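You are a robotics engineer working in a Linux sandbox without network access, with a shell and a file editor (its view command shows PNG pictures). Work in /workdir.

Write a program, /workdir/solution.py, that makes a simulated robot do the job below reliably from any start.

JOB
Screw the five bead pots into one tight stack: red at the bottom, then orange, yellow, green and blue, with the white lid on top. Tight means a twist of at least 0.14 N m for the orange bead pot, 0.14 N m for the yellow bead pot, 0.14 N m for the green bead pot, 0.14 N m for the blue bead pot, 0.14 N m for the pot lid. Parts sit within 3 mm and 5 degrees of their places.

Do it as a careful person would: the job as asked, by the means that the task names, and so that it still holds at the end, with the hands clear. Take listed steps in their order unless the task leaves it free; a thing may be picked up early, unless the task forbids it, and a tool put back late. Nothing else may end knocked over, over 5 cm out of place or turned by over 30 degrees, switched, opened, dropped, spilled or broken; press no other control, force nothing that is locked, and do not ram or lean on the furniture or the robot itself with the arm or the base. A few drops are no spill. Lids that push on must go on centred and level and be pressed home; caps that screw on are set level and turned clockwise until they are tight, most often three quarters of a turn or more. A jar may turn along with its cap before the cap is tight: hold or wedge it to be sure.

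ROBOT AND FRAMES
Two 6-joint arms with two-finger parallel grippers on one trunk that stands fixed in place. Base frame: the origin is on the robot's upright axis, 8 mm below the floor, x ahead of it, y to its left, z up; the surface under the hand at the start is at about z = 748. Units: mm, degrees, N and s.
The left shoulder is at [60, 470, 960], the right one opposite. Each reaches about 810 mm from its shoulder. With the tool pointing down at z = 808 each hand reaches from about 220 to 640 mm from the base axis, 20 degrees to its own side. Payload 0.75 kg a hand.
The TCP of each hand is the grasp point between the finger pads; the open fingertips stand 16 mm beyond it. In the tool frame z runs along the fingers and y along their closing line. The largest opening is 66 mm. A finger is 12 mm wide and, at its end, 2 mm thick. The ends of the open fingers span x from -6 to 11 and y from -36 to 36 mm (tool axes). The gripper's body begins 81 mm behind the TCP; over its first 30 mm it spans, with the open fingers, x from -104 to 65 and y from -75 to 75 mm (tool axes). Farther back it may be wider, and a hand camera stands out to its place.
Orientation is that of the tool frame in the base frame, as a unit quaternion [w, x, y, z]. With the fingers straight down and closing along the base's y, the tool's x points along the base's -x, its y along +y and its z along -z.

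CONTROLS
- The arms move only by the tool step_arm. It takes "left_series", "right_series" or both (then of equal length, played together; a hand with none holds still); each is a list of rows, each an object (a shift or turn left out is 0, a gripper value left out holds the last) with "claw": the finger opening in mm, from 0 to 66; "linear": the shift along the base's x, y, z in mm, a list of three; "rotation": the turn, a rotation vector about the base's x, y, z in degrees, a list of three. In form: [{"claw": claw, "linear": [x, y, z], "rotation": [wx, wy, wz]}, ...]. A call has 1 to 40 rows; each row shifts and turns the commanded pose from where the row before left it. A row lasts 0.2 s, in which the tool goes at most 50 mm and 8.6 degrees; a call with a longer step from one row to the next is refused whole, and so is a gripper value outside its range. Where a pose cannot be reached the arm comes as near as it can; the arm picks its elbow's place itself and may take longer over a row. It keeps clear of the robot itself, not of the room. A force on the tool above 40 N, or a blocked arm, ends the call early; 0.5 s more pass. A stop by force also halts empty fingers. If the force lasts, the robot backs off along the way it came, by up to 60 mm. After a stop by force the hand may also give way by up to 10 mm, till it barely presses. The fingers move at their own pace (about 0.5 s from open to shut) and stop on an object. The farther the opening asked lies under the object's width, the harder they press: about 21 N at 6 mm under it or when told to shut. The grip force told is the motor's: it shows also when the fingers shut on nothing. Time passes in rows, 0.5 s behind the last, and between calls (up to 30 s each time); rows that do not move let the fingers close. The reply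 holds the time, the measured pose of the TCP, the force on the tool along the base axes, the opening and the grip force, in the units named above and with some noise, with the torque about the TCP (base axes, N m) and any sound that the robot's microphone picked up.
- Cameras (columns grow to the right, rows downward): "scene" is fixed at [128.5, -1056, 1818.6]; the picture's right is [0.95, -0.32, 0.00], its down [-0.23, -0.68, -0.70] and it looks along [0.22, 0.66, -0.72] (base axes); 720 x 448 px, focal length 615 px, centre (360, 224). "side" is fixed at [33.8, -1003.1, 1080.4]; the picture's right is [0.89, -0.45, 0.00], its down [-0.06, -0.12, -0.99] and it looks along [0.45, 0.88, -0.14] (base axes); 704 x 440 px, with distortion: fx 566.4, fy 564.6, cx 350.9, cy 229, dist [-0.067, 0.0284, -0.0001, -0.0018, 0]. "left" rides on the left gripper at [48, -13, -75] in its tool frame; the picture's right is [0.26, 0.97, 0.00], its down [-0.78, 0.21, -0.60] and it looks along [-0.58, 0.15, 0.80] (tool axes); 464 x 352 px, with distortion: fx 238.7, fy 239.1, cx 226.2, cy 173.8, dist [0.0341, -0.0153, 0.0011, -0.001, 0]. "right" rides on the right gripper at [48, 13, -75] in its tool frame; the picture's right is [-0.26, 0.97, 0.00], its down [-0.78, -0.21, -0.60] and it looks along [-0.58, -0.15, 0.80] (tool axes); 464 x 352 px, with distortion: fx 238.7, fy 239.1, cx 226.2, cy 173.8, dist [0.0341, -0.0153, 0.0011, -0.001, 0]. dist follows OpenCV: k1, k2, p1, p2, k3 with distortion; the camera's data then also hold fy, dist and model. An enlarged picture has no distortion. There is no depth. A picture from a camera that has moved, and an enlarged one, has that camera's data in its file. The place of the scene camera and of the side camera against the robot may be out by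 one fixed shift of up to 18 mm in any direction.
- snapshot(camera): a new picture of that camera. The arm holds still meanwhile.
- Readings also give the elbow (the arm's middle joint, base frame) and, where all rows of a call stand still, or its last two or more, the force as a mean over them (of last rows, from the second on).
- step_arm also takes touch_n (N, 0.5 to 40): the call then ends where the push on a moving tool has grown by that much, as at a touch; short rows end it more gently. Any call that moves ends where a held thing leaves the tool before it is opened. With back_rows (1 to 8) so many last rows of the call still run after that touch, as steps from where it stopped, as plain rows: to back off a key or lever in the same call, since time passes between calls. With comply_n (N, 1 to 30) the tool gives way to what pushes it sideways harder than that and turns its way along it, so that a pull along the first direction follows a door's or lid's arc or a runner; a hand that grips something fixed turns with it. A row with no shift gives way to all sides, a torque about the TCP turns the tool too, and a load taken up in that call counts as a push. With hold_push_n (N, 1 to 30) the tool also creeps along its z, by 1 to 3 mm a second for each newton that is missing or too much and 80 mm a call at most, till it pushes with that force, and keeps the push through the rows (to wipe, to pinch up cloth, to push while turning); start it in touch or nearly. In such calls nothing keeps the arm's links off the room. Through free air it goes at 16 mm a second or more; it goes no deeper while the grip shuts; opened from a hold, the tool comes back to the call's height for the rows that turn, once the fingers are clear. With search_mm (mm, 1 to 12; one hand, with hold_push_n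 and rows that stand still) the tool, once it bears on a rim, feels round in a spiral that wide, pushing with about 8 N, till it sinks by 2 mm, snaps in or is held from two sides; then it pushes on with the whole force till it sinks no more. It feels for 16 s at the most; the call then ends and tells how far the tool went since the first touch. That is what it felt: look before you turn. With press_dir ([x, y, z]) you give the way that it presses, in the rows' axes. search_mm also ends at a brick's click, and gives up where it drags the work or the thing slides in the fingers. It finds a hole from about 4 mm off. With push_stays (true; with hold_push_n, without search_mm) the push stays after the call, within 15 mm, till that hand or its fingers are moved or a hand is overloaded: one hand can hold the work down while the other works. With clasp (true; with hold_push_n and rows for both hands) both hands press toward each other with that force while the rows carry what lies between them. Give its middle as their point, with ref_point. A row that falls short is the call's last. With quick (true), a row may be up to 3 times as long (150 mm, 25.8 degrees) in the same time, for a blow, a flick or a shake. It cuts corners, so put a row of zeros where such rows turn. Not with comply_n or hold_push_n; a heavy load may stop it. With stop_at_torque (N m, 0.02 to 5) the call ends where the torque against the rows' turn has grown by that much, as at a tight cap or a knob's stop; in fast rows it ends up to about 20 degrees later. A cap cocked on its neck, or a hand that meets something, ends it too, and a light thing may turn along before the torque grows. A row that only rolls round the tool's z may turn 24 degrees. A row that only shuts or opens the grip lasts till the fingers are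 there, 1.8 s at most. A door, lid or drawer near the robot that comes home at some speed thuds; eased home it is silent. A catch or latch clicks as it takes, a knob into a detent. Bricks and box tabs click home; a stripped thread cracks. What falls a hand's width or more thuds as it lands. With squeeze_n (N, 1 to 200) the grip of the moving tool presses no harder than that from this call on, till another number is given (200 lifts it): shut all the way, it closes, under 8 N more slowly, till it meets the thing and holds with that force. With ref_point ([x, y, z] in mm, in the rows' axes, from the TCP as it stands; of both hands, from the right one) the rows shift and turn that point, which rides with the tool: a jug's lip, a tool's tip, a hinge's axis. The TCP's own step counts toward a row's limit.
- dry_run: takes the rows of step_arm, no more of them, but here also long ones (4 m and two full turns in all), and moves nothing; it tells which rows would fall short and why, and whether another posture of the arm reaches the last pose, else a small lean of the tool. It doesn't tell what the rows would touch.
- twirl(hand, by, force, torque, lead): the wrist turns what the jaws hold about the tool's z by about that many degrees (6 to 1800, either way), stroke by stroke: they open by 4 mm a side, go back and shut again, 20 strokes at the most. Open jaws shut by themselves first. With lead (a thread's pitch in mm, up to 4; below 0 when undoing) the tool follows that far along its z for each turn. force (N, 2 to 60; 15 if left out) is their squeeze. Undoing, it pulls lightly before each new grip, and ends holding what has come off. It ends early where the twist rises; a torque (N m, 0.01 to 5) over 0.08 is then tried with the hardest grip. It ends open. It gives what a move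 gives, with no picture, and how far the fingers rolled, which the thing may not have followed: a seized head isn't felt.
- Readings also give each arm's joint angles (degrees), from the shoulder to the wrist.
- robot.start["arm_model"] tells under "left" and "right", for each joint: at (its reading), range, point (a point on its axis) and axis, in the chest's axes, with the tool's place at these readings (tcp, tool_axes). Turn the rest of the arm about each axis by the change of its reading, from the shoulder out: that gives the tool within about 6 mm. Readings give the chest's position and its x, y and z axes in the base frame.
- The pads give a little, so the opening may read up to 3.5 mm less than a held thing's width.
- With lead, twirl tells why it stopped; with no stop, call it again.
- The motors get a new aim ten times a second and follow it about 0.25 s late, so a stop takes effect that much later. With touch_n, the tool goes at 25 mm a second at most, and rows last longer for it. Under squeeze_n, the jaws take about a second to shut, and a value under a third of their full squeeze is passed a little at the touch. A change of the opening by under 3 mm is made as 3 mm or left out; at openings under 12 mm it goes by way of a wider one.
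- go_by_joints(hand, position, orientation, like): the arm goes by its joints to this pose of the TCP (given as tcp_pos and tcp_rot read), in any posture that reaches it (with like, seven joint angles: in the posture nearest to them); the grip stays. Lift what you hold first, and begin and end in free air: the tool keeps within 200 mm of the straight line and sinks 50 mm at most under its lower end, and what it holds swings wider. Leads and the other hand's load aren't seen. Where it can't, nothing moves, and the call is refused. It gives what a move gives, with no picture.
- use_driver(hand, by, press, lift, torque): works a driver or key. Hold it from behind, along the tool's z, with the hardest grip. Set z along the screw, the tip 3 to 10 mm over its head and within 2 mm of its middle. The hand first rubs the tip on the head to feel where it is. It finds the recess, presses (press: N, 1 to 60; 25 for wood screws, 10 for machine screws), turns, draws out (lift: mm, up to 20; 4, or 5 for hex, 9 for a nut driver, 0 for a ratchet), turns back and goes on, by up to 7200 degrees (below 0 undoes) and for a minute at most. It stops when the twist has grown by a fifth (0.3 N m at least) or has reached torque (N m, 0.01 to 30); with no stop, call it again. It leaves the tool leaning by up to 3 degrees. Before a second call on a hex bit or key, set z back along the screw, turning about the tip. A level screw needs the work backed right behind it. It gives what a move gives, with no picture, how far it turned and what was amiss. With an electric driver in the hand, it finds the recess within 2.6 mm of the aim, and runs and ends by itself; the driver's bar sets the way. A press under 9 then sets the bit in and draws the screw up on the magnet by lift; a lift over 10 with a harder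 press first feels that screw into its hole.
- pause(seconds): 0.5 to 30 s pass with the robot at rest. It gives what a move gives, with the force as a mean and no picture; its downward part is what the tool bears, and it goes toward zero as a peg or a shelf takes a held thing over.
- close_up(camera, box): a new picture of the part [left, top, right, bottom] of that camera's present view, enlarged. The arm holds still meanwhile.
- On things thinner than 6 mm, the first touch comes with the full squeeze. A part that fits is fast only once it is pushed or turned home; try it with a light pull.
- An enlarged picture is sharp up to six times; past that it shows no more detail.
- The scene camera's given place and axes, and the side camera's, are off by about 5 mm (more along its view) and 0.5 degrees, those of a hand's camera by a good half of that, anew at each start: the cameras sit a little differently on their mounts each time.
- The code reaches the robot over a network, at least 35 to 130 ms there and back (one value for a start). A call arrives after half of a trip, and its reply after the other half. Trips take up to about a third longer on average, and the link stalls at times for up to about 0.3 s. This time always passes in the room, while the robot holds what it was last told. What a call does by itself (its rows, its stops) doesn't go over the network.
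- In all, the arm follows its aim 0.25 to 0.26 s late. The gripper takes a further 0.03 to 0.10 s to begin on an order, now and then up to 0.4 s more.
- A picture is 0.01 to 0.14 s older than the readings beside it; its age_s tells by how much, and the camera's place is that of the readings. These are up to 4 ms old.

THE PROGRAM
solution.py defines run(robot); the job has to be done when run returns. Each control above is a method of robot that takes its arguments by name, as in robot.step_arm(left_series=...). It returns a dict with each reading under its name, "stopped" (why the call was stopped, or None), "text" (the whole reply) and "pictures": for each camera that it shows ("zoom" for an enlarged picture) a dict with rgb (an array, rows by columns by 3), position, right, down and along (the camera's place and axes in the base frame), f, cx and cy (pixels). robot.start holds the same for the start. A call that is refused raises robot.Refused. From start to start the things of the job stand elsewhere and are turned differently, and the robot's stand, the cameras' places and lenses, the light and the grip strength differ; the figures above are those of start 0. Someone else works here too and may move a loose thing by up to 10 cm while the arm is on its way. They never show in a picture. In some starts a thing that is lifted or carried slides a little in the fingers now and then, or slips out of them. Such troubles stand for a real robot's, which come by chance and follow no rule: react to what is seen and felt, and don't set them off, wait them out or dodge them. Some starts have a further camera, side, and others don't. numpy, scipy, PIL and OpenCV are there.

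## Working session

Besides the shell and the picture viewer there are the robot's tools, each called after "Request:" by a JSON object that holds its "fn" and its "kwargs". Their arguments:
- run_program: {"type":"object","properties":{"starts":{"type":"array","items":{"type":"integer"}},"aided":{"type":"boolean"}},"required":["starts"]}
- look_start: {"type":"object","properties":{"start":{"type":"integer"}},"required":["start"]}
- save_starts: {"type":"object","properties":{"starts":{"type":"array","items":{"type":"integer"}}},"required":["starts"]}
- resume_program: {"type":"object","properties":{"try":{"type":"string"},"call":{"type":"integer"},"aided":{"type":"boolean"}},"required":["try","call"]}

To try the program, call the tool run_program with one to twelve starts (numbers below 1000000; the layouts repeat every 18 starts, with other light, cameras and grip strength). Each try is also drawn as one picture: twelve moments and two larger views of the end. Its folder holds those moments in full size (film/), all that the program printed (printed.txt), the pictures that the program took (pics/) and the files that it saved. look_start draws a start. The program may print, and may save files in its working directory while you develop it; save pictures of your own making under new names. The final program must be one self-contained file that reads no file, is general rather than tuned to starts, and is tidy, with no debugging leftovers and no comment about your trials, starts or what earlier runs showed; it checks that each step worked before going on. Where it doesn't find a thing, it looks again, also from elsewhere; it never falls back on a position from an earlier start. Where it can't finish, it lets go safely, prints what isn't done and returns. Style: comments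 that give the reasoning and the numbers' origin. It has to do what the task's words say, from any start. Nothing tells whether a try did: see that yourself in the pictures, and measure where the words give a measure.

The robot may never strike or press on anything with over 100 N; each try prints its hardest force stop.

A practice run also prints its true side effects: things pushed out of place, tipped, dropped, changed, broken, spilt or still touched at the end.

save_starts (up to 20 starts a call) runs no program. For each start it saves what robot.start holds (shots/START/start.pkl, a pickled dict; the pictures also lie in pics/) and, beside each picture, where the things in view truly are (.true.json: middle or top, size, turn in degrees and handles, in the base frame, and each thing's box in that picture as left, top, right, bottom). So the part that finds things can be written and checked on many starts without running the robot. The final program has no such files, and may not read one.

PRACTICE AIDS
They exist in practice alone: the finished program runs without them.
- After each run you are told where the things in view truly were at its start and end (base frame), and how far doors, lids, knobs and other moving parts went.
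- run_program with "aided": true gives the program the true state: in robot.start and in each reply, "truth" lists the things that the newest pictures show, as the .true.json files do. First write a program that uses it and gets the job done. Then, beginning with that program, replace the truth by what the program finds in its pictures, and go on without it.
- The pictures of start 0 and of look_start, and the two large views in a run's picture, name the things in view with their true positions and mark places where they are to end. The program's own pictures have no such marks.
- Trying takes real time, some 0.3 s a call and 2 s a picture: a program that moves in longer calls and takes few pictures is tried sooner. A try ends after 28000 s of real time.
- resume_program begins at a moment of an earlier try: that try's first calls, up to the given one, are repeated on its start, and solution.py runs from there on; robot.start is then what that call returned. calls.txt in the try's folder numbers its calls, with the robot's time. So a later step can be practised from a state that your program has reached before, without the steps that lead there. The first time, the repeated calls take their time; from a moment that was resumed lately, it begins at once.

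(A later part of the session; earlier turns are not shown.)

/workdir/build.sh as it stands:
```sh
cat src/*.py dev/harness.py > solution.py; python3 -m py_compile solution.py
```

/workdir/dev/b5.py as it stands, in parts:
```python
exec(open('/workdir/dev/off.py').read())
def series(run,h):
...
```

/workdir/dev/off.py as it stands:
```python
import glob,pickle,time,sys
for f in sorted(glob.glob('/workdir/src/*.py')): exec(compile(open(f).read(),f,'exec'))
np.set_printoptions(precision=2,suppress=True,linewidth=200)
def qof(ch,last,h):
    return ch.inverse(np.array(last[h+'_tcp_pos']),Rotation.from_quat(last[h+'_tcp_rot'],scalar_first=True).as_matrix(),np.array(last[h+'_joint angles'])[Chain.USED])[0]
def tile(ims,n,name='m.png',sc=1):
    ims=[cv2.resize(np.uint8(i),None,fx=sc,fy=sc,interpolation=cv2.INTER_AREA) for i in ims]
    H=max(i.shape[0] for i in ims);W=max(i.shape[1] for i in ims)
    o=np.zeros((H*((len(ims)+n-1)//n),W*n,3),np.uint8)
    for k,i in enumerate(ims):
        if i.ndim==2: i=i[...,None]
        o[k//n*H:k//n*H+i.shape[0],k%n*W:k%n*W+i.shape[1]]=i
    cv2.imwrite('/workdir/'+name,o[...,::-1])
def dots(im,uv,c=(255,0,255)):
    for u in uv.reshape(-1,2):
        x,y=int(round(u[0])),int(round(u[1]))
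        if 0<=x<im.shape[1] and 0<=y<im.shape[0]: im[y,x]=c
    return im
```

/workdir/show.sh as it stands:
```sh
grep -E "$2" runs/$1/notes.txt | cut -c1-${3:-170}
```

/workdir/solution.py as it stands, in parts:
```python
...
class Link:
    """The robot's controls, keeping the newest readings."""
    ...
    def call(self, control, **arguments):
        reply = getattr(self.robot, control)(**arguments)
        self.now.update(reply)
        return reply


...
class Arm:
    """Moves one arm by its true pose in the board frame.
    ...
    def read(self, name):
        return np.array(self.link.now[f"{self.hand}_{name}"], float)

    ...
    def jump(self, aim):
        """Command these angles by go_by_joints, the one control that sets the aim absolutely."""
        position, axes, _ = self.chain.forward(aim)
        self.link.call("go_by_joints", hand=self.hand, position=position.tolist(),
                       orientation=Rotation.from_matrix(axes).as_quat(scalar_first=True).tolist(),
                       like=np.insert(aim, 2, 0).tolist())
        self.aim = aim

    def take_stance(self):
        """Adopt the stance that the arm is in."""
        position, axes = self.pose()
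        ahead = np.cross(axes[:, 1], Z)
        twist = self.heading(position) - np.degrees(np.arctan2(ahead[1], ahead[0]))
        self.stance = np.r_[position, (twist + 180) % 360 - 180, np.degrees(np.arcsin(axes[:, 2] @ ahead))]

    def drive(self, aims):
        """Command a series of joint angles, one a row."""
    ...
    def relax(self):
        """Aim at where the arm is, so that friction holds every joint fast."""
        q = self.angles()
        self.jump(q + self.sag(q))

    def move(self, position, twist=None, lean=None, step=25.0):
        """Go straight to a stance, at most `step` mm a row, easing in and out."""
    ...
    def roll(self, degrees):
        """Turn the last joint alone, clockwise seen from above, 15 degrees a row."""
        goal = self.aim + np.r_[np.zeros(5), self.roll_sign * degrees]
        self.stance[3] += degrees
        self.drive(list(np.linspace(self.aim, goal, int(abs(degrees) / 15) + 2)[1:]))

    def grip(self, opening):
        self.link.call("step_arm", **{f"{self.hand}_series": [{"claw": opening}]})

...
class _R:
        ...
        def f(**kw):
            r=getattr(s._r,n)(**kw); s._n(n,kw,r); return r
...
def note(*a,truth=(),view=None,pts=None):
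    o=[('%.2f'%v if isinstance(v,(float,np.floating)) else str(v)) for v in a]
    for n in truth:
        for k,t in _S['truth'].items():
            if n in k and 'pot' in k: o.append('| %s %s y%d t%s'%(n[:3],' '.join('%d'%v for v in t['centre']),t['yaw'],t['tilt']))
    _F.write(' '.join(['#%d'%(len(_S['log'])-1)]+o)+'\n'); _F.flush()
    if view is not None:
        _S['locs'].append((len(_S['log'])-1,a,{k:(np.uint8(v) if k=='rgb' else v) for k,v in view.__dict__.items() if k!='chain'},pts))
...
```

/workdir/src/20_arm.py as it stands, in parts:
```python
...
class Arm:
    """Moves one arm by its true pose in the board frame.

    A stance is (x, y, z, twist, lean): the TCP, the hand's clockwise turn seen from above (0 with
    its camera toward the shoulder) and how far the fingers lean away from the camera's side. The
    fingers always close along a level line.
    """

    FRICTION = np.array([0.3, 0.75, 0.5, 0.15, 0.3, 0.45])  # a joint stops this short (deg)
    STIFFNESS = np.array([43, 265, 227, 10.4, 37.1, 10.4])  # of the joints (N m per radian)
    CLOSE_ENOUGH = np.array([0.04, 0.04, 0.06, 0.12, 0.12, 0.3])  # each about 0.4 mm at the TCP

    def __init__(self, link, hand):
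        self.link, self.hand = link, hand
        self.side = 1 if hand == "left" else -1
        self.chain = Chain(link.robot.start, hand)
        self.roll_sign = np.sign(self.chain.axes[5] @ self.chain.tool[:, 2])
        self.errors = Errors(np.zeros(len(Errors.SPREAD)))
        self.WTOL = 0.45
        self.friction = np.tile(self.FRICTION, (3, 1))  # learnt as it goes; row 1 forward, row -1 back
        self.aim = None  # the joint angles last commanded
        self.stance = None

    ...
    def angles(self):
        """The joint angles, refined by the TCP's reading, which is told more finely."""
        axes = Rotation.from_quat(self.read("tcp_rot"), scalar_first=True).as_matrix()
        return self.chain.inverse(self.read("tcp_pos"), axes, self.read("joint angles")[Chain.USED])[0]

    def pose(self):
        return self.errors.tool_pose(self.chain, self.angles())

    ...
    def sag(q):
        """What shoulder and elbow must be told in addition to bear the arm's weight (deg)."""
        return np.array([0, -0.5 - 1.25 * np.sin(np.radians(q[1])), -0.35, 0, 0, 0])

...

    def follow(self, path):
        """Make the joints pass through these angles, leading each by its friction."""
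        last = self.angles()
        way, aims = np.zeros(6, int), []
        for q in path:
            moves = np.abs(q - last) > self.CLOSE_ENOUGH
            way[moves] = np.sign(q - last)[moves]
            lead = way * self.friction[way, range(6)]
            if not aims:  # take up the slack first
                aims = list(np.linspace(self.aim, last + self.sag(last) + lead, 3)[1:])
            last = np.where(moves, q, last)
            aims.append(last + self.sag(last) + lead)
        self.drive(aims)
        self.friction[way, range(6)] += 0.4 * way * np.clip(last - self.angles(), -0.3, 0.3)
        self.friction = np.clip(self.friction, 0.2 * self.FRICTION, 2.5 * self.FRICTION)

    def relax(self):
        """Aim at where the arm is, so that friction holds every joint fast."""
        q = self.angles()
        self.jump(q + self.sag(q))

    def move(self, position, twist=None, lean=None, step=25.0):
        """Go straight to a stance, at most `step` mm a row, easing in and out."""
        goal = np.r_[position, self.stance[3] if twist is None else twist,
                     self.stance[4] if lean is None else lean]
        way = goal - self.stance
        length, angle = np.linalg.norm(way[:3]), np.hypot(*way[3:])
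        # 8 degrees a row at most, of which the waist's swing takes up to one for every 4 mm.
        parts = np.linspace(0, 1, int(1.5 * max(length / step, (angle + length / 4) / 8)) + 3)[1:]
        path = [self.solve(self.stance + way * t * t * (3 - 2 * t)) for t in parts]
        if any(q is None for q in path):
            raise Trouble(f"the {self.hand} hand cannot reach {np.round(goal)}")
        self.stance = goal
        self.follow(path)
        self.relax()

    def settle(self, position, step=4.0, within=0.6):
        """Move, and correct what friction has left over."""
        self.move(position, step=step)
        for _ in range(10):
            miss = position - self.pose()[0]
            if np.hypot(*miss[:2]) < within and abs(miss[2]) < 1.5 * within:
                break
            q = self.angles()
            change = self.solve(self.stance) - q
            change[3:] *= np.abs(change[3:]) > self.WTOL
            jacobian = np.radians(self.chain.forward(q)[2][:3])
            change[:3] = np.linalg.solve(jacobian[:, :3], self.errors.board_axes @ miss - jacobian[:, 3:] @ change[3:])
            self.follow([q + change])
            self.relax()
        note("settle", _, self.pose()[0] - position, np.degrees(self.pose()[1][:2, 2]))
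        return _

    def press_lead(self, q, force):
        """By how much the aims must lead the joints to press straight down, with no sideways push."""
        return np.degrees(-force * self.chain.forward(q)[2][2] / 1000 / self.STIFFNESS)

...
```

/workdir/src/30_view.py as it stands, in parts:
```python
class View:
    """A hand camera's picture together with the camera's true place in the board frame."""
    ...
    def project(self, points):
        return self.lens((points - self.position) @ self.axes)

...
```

Request:
{"fn": "run_program", "kwargs": {"starts": [1,10], "aided": true}}

```text
start 1: the program ran to its end; ended at 664 s after 526 calls; force stops 0; side effects: none; picture: runs/019_start1/film.png
truly, at the start (base frame, mm): red bead pot middle [509.0, 25.0, 767.0], turned -88.0 degrees; orange bead pot middle [557.0, -173.0, 767.0], turned -88.0 degrees; yellow bead pot middle [475.0, 144.0, 767.0], turned -88.0 degrees; green bead pot middle [484.0, -96.0, 767.0], turned -88.0 degrees; blue bead pot middle [542.0, 226.0, 767.0], turned -88.0 degrees; pot lid middle [572.0, -48.0, 756.0], turned -88.0 degrees; bead pot board middle [509.0, 25.0, 746.0], turned -88.0 degrees
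truly, at the end (base frame, mm): red bead pot middle [509.0, 25.0, 767.0], turned -88.0 degrees; orange bead pot middle [557.0, -173.0, 767.0], turned -88.0 degrees; yellow bead pot middle [475.0, 144.0, 767.0], turned -88.0 degrees; green bead pot middle [484.0, -96.0, 767.0], turned -88.0 degrees; blue bead pot middle [542.0, 226.0, 767.0], turned -88.0 degrees; pot lid middle [572.0, -48.0, 756.0], turned -88.0 degrees
l 0.45 2:0.1/0.9/1.4,-5.0 8:0.7/1.4/0.8,-3.7 0:0.8/1.8/0.5,-1.7 4:1.0/1.5/1.3,-2.3 9:2.1/2.1/1.1,-5.2 2:0.4/1.6/1.1,-2.7 6:0.9/1.9/1.6,-2.0 5:0.6/2.6/1.9,-3.9
l 0.15 6:0.4/1.4/0.3,-2.2 6:0.9/1.4/0.6,-1.7 1:0.8/3.4/1.0,-2.4 0:1.0/1.1/2.1,-3.9 1:0.6/0.0/0.9,-1.9 5:0.9/0.3/0.5,-1.6 2:0.5/0.7/0.5,-2.4 9:0.6/1.6/0.9,-2.5
[[24, 88, 21, 14, 6], [18, 79, 46, 7, 10]]
r 0.45 1:0.4/2.4/2.3,-4.1 2:0.9/0.9/1.6,-2.5 3:0.2/0.5/2.0,-2.6 7:0.6/1.3/1.4,-5.4 9:0.5/0.2/1.8,-3.5 2:0.2/0.3/0.5,-4.1 4:0.3/1.8/0.2,-2.5 0:0.6/1.1/1.5,-5.5
r 0.15 0:0.5/0.4/0.4,-0.3 7:1.0/1.8/1.6,-3.6 3:1.0/0.2/1.3,-3.9 4:0.6/0.7/1.2,-3.3 1:0.5/0.3/0.8,-3.6 9:0.9/0.4/1.4,-2.5 0:0.3/0.4/1.3,-4.0 5:0.6/1.7/0.2,-2.4
[[29, 86, 23, 3, 10], [28, 82, 73, 6, 6]]

start 10: the program ran to its end; ended at 681 s after 542 calls; force stops 0; side effects: none; picture: runs/019_start10/film.png
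truly, at the start (base frame, mm): red bead pot middle [510.0, 38.0, 758.0], turned -88.0 degrees; orange bead pot middle [556.0, -161.0, 758.0], turned -88.0 degrees; yellow bead pot middle [477.0, 157.0, 758.0], turned -88.0 degrees; green bead pot middle [484.0, -83.0, 758.0], turned -88.0 degrees; blue bead pot middle [544.0, 239.0, 758.0], turned -88.0 degrees; pot lid middle [573.0, -35.0, 747.0], turned -88.0 degrees; bead pot board middle [510.0, 38.0, 737.0], turned -88.0 degrees
truly, at the end (base frame, mm): red bead pot middle [510.0, 38.0, 758.0], turned -88.0 degrees; orange bead pot middle [556.0, -161.0, 758.0], turned -88.0 degrees; yellow bead pot middle [566.0, 140.0, 758.0], turned -85.0 degrees; green bead pot middle [484.0, -83.0, 758.0], turned -88.0 degrees; blue bead pot middle [544.0, 239.0, 758.0], turned -88.0 degrees; pot lid middle [573.0, -35.0, 747.0], turned -88.0 degrees
l 0.45 2:0.7/1.2/1.9,-3.6 4:0.8/0.5/1.3,-1.6 9:0.8/0.2/1.5,-2.5 9:2.1/1.5/1.2,-3.3 5:0.2/1.4/1.3,-1.5 1:0.5/1.2/0.9,-2.0 9:1.2/0.8/1.2,-1.7 8:0.7/0.9/1.2,-2.4
l 0.15 1:0.9/0.9/1.7,-3.2 1:0.4/1.0/1.8,-2.4 4:0.6/0.7/2.8,-3.9 4:0.7/1.0/0.9,-1.1 0:0.2/0.9/0.8,-3.2 1:0.7/1.1/1.0,-2.3 6:0.8/0.4/1.3,-2.1 3:0.8/0.9/2.9,-4.8
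[[24, 91, 18, 10, 6], [31, 73, 70, 3, 6]]
r 0.45 7:0.5/1.8/0.8,-4.1 4:0.4/0.7/1.2,-3.7 0:0.8/1.5/1.6,-4.9 5:0.4/3.0/0.9,-1.2 6:0.9/0.4/0.4,-1.2 2:0.7/1.2/1.4,-5.3 1:0.6/4.0/0.9,-4.8 4:0.5/1.2/1.1,-2.0
r 0.15 4:0.2/0.7/1.7,-3.4 0:0.3/2.9/2.0,-5.4 4:0.4/1.0/0.4,-0.6 2:0.4/0.3/0.9,-5.1 9:2.2/1.6/2.1,-2.9 8:0.5/1.5/1.5,-4.4 5:0.5/0.4/1.5,-4.6 1:1.0/0.8/1.9,-4.4
[[30, 91, 13, 14, 6], [33, 75, 42, 3, 6]]
```

```bash
cd /workdir && cat > dev/x1.py <<'E'

def _run(robot):
    l=Link(robot);A=Arm(l,'right');A.relax();A.take_stance();A.move([480,-170,850],0,0);A.move([480,-170,845],0,0)
    def t(name,f,n=7):
        o=[]
        for k in range(n):
            p=A.read('tcp_pos');q=A.read('joint angles');f(k);o.append('%.1f(%s)'%(np.linalg.norm(A.read('tcp_pos')-p),','.join('%d'%round(10*v) for v in (A.read('joint angles')-q)[[0,1,3,4,5]])))
        print(name,*o)
    t('pause',lambda k:l.call('pause',seconds=1),4)
    t('zero',lambda k:A.drive([A.aim]*3),4)
    t('grip',lambda k:A.grip(50 if k%2==0 else 66))
    t('jump',lambda k:A.jump(A.aim),4)
    t('tiny',lambda k:A.drive([A.aim+[.002,0,0,0,0,0]]*3))
    t('.05',lambda k:A.drive([A.aim+[.05*(-1)**k,0,0,0,0,0]]))
    t('.05hold',lambda k:A.drive([A.aim+[.05*(-1)**k,0,0,0,0,0]]*8))
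    t('roll',lambda k:A.roll(10))
    t('pause',lambda k:l.call('pause',seconds=1),3)
    t('pitch',lambda k:A.drive([A.aim+[0,0,0,0,.6*(-1)**k,0]]*6))
    t('pitchj',lambda k:A.jump(A.aim+[0,0,0,0,.6*(-1)**(k+1),0]))
E
sh build.sh; cat dev/x1.py >> solution.py
```

```text
(no output)
```

Request:
{"fn": "resume_program", "kwargs": {"try": "014_start1", "call": 78, "aided": true}}

```text
start 1: the program ran to its end; ended at 216 s after 69 calls; force stops 0; side effects: none; picture: runs/020_start1/film.png
truly, at the start (base frame, mm): red bead pot middle [509.0, 25.0, 767.0], turned -88.0 degrees; orange bead pot middle [557.0, -173.0, 767.0], turned -88.0 degrees; yellow bead pot middle [475.0, 144.0, 767.0], turned -88.0 degrees; green bead pot middle [484.0, -96.0, 767.0], turned -88.0 degrees; blue bead pot middle [542.0, 226.0, 767.0], turned -88.0 degrees; pot lid middle [572.0, -48.0, 756.0], turned -88.0 degrees; bead pot board middle [509.0, 25.0, 746.0], turned -88.0 degrees
truly, at the end (base frame, mm): red bead pot middle [346.0, 2.0, 759.0], turned -102.0 degrees; orange bead pot middle [557.0, -173.0, 767.0], turned -88.0 degrees; yellow bead pot middle [475.0, 144.0, 767.0], turned -88.0 degrees; green bead pot middle [484.0, -96.0, 767.0], turned -88.0 degrees; blue bead pot middle [542.0, 226.0, 767.0], turned -88.0 degrees; pot lid middle [572.0, -48.0, 756.0], turned -88.0 degrees; bead pot board middle [509.0, 25.0, 746.0], turned -88.0 degrees; pot stack leaflet middle [770.0, 89.0, 875.0], turned -91.0 degrees
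pause 0.0(0,0,0,0,0) 0.0(0,0,0,0,0) 0.0(0,0,0,0,0) 0.1(0,0,0,0,0)
zero 0.0(0,0,0,0,0) 0.0(0,0,0,0,0) 0.0(0,0,0,0,0) 0.0(0,0,0,0,0)
grip 0.6(0,-1,0,0,2) 1.0(0,1,0,2,-2) 0.9(0,0,0,-4,0) 0.5(0,0,0,0,1) 1.4(0,0,0,2,-3) 0.0(0,0,0,0,0) 0.0(0,0,0,0,0)
jump 0.0(0,0,0,0,0) 0.0(0,0,0,0,0) 0.0(0,0,0,0,0) 0.0(0,0,0,0,0)
tiny 0.0(0,0,0,0,0) 0.0(0,0,0,0,0) 0.0(0,0,0,0,0) 0.0(0,0,0,0,0) 0.0(0,0,0,0,0) 0.0(0,0,0,0,0) 0.0(0,0,0,0,0)
.05 0.0(0,0,0,0,0) 0.0(0,0,0,0,0) 0.0(0,0,0,0,0) 0.0(0,0,0,0,0) 0.0(0,0,0,0,0) 0.1(0,0,0,0,0) 0.0(0,0,0,0,0)
.05hold 0.1(0,0,0,0,0) 0.0(0,0,0,0,0) 0.3(0,-1,0,0,1) 0.0(0,0,0,0,0) 0.0(0,0,0,0,0) 0.0(0,0,0,0,0) 0.1(0,1,0,0,0)
roll 0.1(0,0,0,0,0) 0.7(0,-1,0,0,1) 1.5(0,1,0,0,-3) 0.1(0,0,0,0,0) 0.1(0,0,0,0,0) 0.1(0,0,0,-1,0) 0.1(0,0,0,0,0)
pause 0.0(0,0,0,0,0) 0.0(0,0,0,0,0) 0.0(0,0,0,0,0)
pitch 2.9(0,0,1,3,5) 2.0(0,0,0,-1,-5) 2.0(0,0,0,0,5) 1.8(0,0,0,-2,-5) 1.5(0,0,0,-1,5) 0.9(0,-1,0,2,-2) 0.4(0,1,0,0,-1)
pitchj 0.9(0,0,0,1,2) 0.9(0,0,0,1,3) 1.4(0,-1,0,-2,-4) 0.1(0,1,0,0,0) 0.4(0,0,0,1,1) 1.1(0,-1,0,1,2) 1.4(0,0,0,-1,-3)
```

```bash
cd /workdir
python3 - <<'E'
s=open('src/20_arm.py').read()
a=s.index('    def follow(self, path):'); b=s.index('    def relax(')
s=s[:a]+'''    def follow(self, path):
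        """Make the joints pass through these angles, leading each by its friction."""
        start = last = self.angles()
        way, aims, joints = np.zeros(6, int), [], range(6)
        for q in path:
            moves = np.abs(q - last) > self.CLOSE_ENOUGH
            way[moves] = np.sign(q - last)[moves]
            lead = way * self.friction[way, joints]
            if not aims:  # take up the slack first
                aims.append(np.r_[(start + self.sag(start) + lead)[:3], self.aim[3:]])
            last = np.where(moves, q, last)
            aims.append(q + self.sag(q) + lead)
        self.drive(aims)
        # Short moves are the ones that must end well, so the leads are learnt from them.
        short = np.abs(last - start) < 1.5
        self.friction[way, joints] += 0.3 * short * way * np.clip(q - self.angles(), -0.3, 0.3)
        self.friction = np.clip(self.friction, 0.3 * self.FRICTION, 2 * self.FRICTION)
        # Left with its whole lead a joint would creep on at the next tremor. The jump also mends
        # the robot's own aim, which fast rows leave a few millimetres off.
        self.jump(self.aim - 0.7 * lead)

'''+s[b:]
s=s.replace("        self.follow(path)\n        self.relax()\n","        self.follow(path)\n")
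a=s.index('    def settle('); b=s.index('    def press_lead')
s=s[:a]+'''    def settle(self, position, step=4.0):
        """Move, and again until the miss is down to the wrist's tremor of about 1 mm."""
        for _ in range(8):
            self.move(position, step=step)
            miss = position - self.pose()[0]
            if np.hypot(*miss[:2]) < 1.2 and abs(miss[2]) < 1.0:
                break
        note("settle", _, self.pose()[0] - position, np.degrees(self.pose()[1][:2, 2]))
        return _

'''+s[b:]
s=s.replace("[0.3, 0.75, 0.5, 0.15, 0.3, 0.45]","[0.28, 0.7, 0.35, 0.05, 0.08, 0.3]").replace("[0.04, 0.04, 0.06, 0.12, 0.12, 0.3])  # each about 0.4","[0.06, 0.07, 0.1, 0.2, 0.2, 0.3])  # each about 0.6").replace("        self.WTOL = 0.45\n","")
open('src/20_arm.py','w').write(s)
open('dev/x1.py','w').write('''
def _run(robot):
  l=Link(robot)
  for h,sg in (('left',1),('right',-1)):
    A=Arm(l,h);A.relax();A.take_stance();A.move([300,400*sg,980],0,0)
  for h,sg in (('left',1),('right',-1)):
    A=Arm(l,h);A.relax();A.take_stance()
    for k in (0,1):
        o=[]
        for p,tw in (((340,0,860),-160),((340,0,840),-160),((340,0,900),-160),((340,0,895),-160),((480,130,900),0),((480,130,860),0),((550,200,850),0),((550,200,830),0)):
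            p=np.array(p)*[1,sg,1.];A.move(p+6*Z,tw,0);n=A.settle(p);p1=A.pose()[0];A.grip(50);A.grip(66)
            p2=A.pose()[0];A.move(p-2*Z);d=A.pose()[0]-p
            o.append('%d:%.1f/%.1f/%.1f,%.1f'%(n,np.linalg.norm(p1-p),np.linalg.norm(p2-p),np.hypot(*d[:2]),d[2]))
        print(h[0],*o)
    A.move([300,400*sg,980],0,0);print((A.friction[1:,:5]*100).astype(int).tolist())
''')
E
sh build.sh; cat dev/x1.py >> solution.py
```

```text
(no output)
```

Request:
{"fn": "run_program", "kwargs": {"starts": [10], "aided": true}}

```text
start 10: the program ran to its end; ended at 456 s after 344 calls; force stops 0; side effects: none; picture: runs/021_start10/film.png
truly, at the start (base frame, mm): red bead pot middle [510.0, 38.0, 758.0], turned -88.0 degrees; orange bead pot middle [556.0, -161.0, 758.0], turned -88.0 degrees; yellow bead pot middle [477.0, 157.0, 758.0], turned -88.0 degrees; green bead pot middle [484.0, -83.0, 758.0], turned -88.0 degrees; blue bead pot middle [544.0, 239.0, 758.0], turned -88.0 degrees; pot lid middle [573.0, -35.0, 747.0], turned -88.0 degrees; bead pot board middle [510.0, 38.0, 737.0], turned -88.0 degrees
truly, at the end (base frame, mm): red bead pot middle [510.0, 38.0, 758.0], turned -88.0 degrees; orange bead pot middle [556.0, -161.0, 758.0], turned -88.0 degrees; yellow bead pot middle [477.0, 157.0, 758.0], turned -88.0 degrees; green bead pot middle [484.0, -83.0, 758.0], turned -88.0 degrees; blue bead pot middle [457.0, 230.0, 758.0], turned -82.0 degrees; pot lid middle [573.0, -35.0, 747.0], turned -88.0 degrees
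l 0:1.1/1.0/1.0,-1.6 1:0.9/0.7/0.6,-1.7 1:1.2/1.6/0.7,-3.6 0:0.7/1.2/0.7,-4.1 0:0.8/0.8/0.8,-2.6 0:1.1/1.3/1.8,-1.0 0:0.8/2.4/2.0,-3.6 0:0.3/2.5/0.8,-3.5
l 0:0.6/0.4/0.6,-3.8 1:1.1/0.7/0.5,-1.5 3:0.3/1.7/2.7,-4.3 1:0.5/0.6/1.4,-2.4 0:0.8/2.9/1.0,-1.9 1:0.4/0.8/0.9,-0.3 2:0.5/1.1/1.3,-1.8 0:1.1/1.3/0.4,-1.6
[[29, 88, 14, 5, 3], [27, 77, 58, 5, 6]]
r 0:1.3/2.3/1.0,-3.4 0:0.4/1.5/0.4,-1.6 0:0.9/1.2/0.6,-4.4 2:0.7/0.7/2.1,-2.5 4:0.9/0.9/0.9,-5.7 0:0.5/0.4/1.9,-3.6 2:1.0/2.2/0.4,-0.8 1:0.5/1.0/0.7,-2.0
r 2:1.1/1.0/1.8,-3.6 0:1.0/1.2/0.9,-0.8 0:0.6/3.5/0.9,-3.5 0:0.3/1.6/2.1,-4.6 5:1.2/1.7/2.5,-5.2 0:0.6/1.0/0.7,-2.2 6:1.2/1.7/1.2,-1.1 2:0.9/1.0/0.3,-4.5
[[32, 87, 10, 8, 6], [33, 83, 23, 5, 3]]
```

```bash
cd /workdir && cat > dev/locs.py <<'E'
exec(open('/workdir/dev/off.py').read())
ims=[]
for arg in sys.argv[2:]:
    run,ks=arg.split(':');LO=pickle.load(open(f'/workdir/runs/{run}/locs.pkl','rb'))
    for k in ks.split(','):
        S=[l for l in LO if l[0]==int(k)];im=S[0][2]['rgb'].copy()
        for l,c in zip(S,((255,0,255),(0,255,255),(255,255,0),(0,255,0))):
            v=View.__new__(View);v.__dict__.update(l[2])
            if l[3] is not None:
                for u in v.project(l[3]): cv2.circle(im,(int(round(u[0])),int(round(u[1]))),1,c,-1)
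        cv2.putText(im,run[4:]+' '+k,(4,14),0,.45,(255,255,0));ims.append(cv2.resize(im,(464,352),interpolation=cv2.INTER_AREA))
tile(ims,min(len(ims),4),sc=float(sys.argv[1]))
E
python3 dev/locs.py 0.75 017_start1:803,810,828,838,669,679,685,179
```

```text
(no output)
```

View /workdir/m.png

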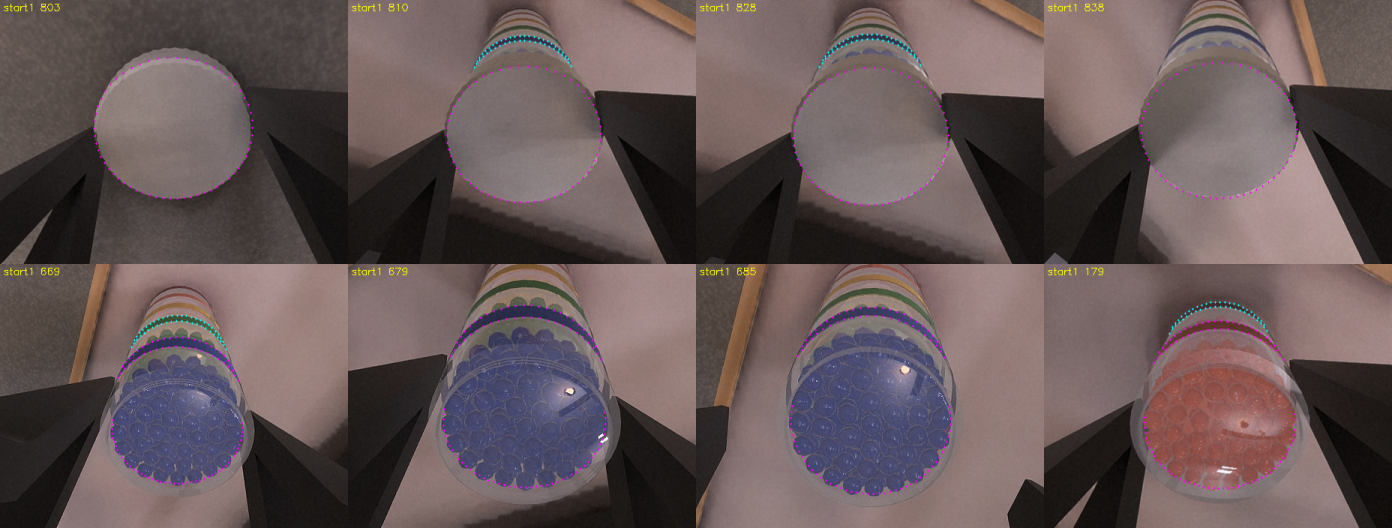

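```bash
cd /workdir && sh show.sh 017_start1 'roll.*(ora|yel|gre)' | tr -s ' ' | sed 's/roll //;s/\.00//;s/| //g'
```

```text
#184 0 0.04 [-166.5 -15.5 49.4] [-2.3 -3.1 7.6] ora 345 3 790 y-56 t1 red 345 3 759 y-106 t1
#188 160 0.06 [-165. -15.9 48.2] [-0.5 -2. 6.1] ora 345 2 789 y145 t1 red 345 2 759 y-111 t1
#242 60 0.23 [-166.4 -17.9 43.6] [ 0.9 4.3 23.7] ora 345 0 787 y-74 t0 red 345 0 759 y-114 t0
#246 65 0.26 [-166.6 -18.2 43.4] [ 0.1 1.1 21.2] ora 345 -1 787 y-79 t0 red 345 -1 759 y-116 t0
#308 0 0.06 [-164.8 -22.4 75.9] [ 1.9 -2.5 11. ] yel 347 -4 818 y-109 t0 red 347 -4 759 y-130 t0
#312 160 0.07 [-166.5 -20.1 74.8] [-0.7 1.6 5.1] yel 342 0 817 y91 t0 red 342 0 759 y-142 t0
#365 60 0.11 [-167.8 -15.7 65. ] [ 0. 1.8 19.3] yel 342 3 815 y-127 t0 red 342 3 759 y-149 t0
#369 65 0.12 [-166.9 -14.7 65.2] [-0.3 2.7 20.2] yel 343 4 815 y-132 t0 red 343 4 759 y-153 t0
#373 70 0.11 [-166.3 -14.1 65. ] [-0.7 2.2 20.7] yel 344 5 815 y-137 t0 red 343 5 759 y-158 t0
#377 75 0.15 [-164.9 -13.3 65. ] [ 1.1 2. 21.3] yel 344 6 815 y-142 t0 red 344 6 759 y-162 t0
#381 80 0.19 [-164.6 -13.1 65. ] [ 0.5 3. 20.7] yel 345 6 815 y-147 t0 red 345 6 759 y-166 t0
#389 100 0.22 [-163.6 -12. 64.9] [ 1.4 1. 20. ] yel 346 7 815 y-166 t0 red 346 7 759 y177 t0
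#393 105 0.22 [-163.7 -12. 64.9] [ 2.4 1.6 20.6] yel 346 7 815 y-172 t0 red 346 7 759 y173 t0
#397 110 0.19 [-163.4 -12. 64.9] [ 0.8 2.6 20.4] yel 346 7 815 y-176 t0 red 346 7 759 y169 t0
#401 115 0.23 [-163.4 -12.3 64.8] [ 0.8 0.4 20.7] yel 346 7 815 y179 t0 red 346 7 759 y164 t0
#405 120 0.20 [-163.6 -12.2 64.8] [ 1.6 -0.2 21. ] yel 346 7 815 y174 t0 red 345 7 759 y159 t0
#409 125 0.20 [-163.6 -12.3 64.8] [ 2. 0.1 19.5] yel 346 7 815 y169 t0 red 346 7 759 y154 t0
#413 130 0.22 [-163.3 -12.6 65. ] [ 1. -0.3 21.9] yel 345 7 815 y164 t0 red 345 7 759 y150 t0
#437 -60 0.21 [-167.1 -8.6 70.7] [-0.2 -1. 20.9] yel 343 11 815 y71 t0 red 343 11 759 y94 t0
#441 -55 0.22 [-167.6 -8.4 70.6] [-0.3 -0.7 21. ] yel 342 11 815 y66 t0 red 342 11 759 y89 t0
#445 -50 0.26 [-168. -8.4 70.6] [ 0.1 -2.2 23.5] yel 342 11 815 y61 t0 red 342 11 759 y85 t0
#524 0 0.05 [-164.7 -9.9 112.7] [-2.6 -3.4 8. ] gre 346 9 847 y-67 t0 red 347 9 759 y81 t0
#528 160 0.07 [-164.2 -10.1 111.3] [-1. -1.2 8.3] gre 345 8 845 y133 t1 red 346 8 759 y78 t0
#582 60 0.22 [-163.9 -12.2 103. ] [ 0.9 3.3 24.2] gre 347 6 843 y-85 t0 red 347 5 759 y73 t0
#586 65 0.25 [-163.8 -12.4 102.9] [ 1.1 1.8 22.6] gre 347 5 843 y-90 t0 red 347 5 759 y71 t0
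```

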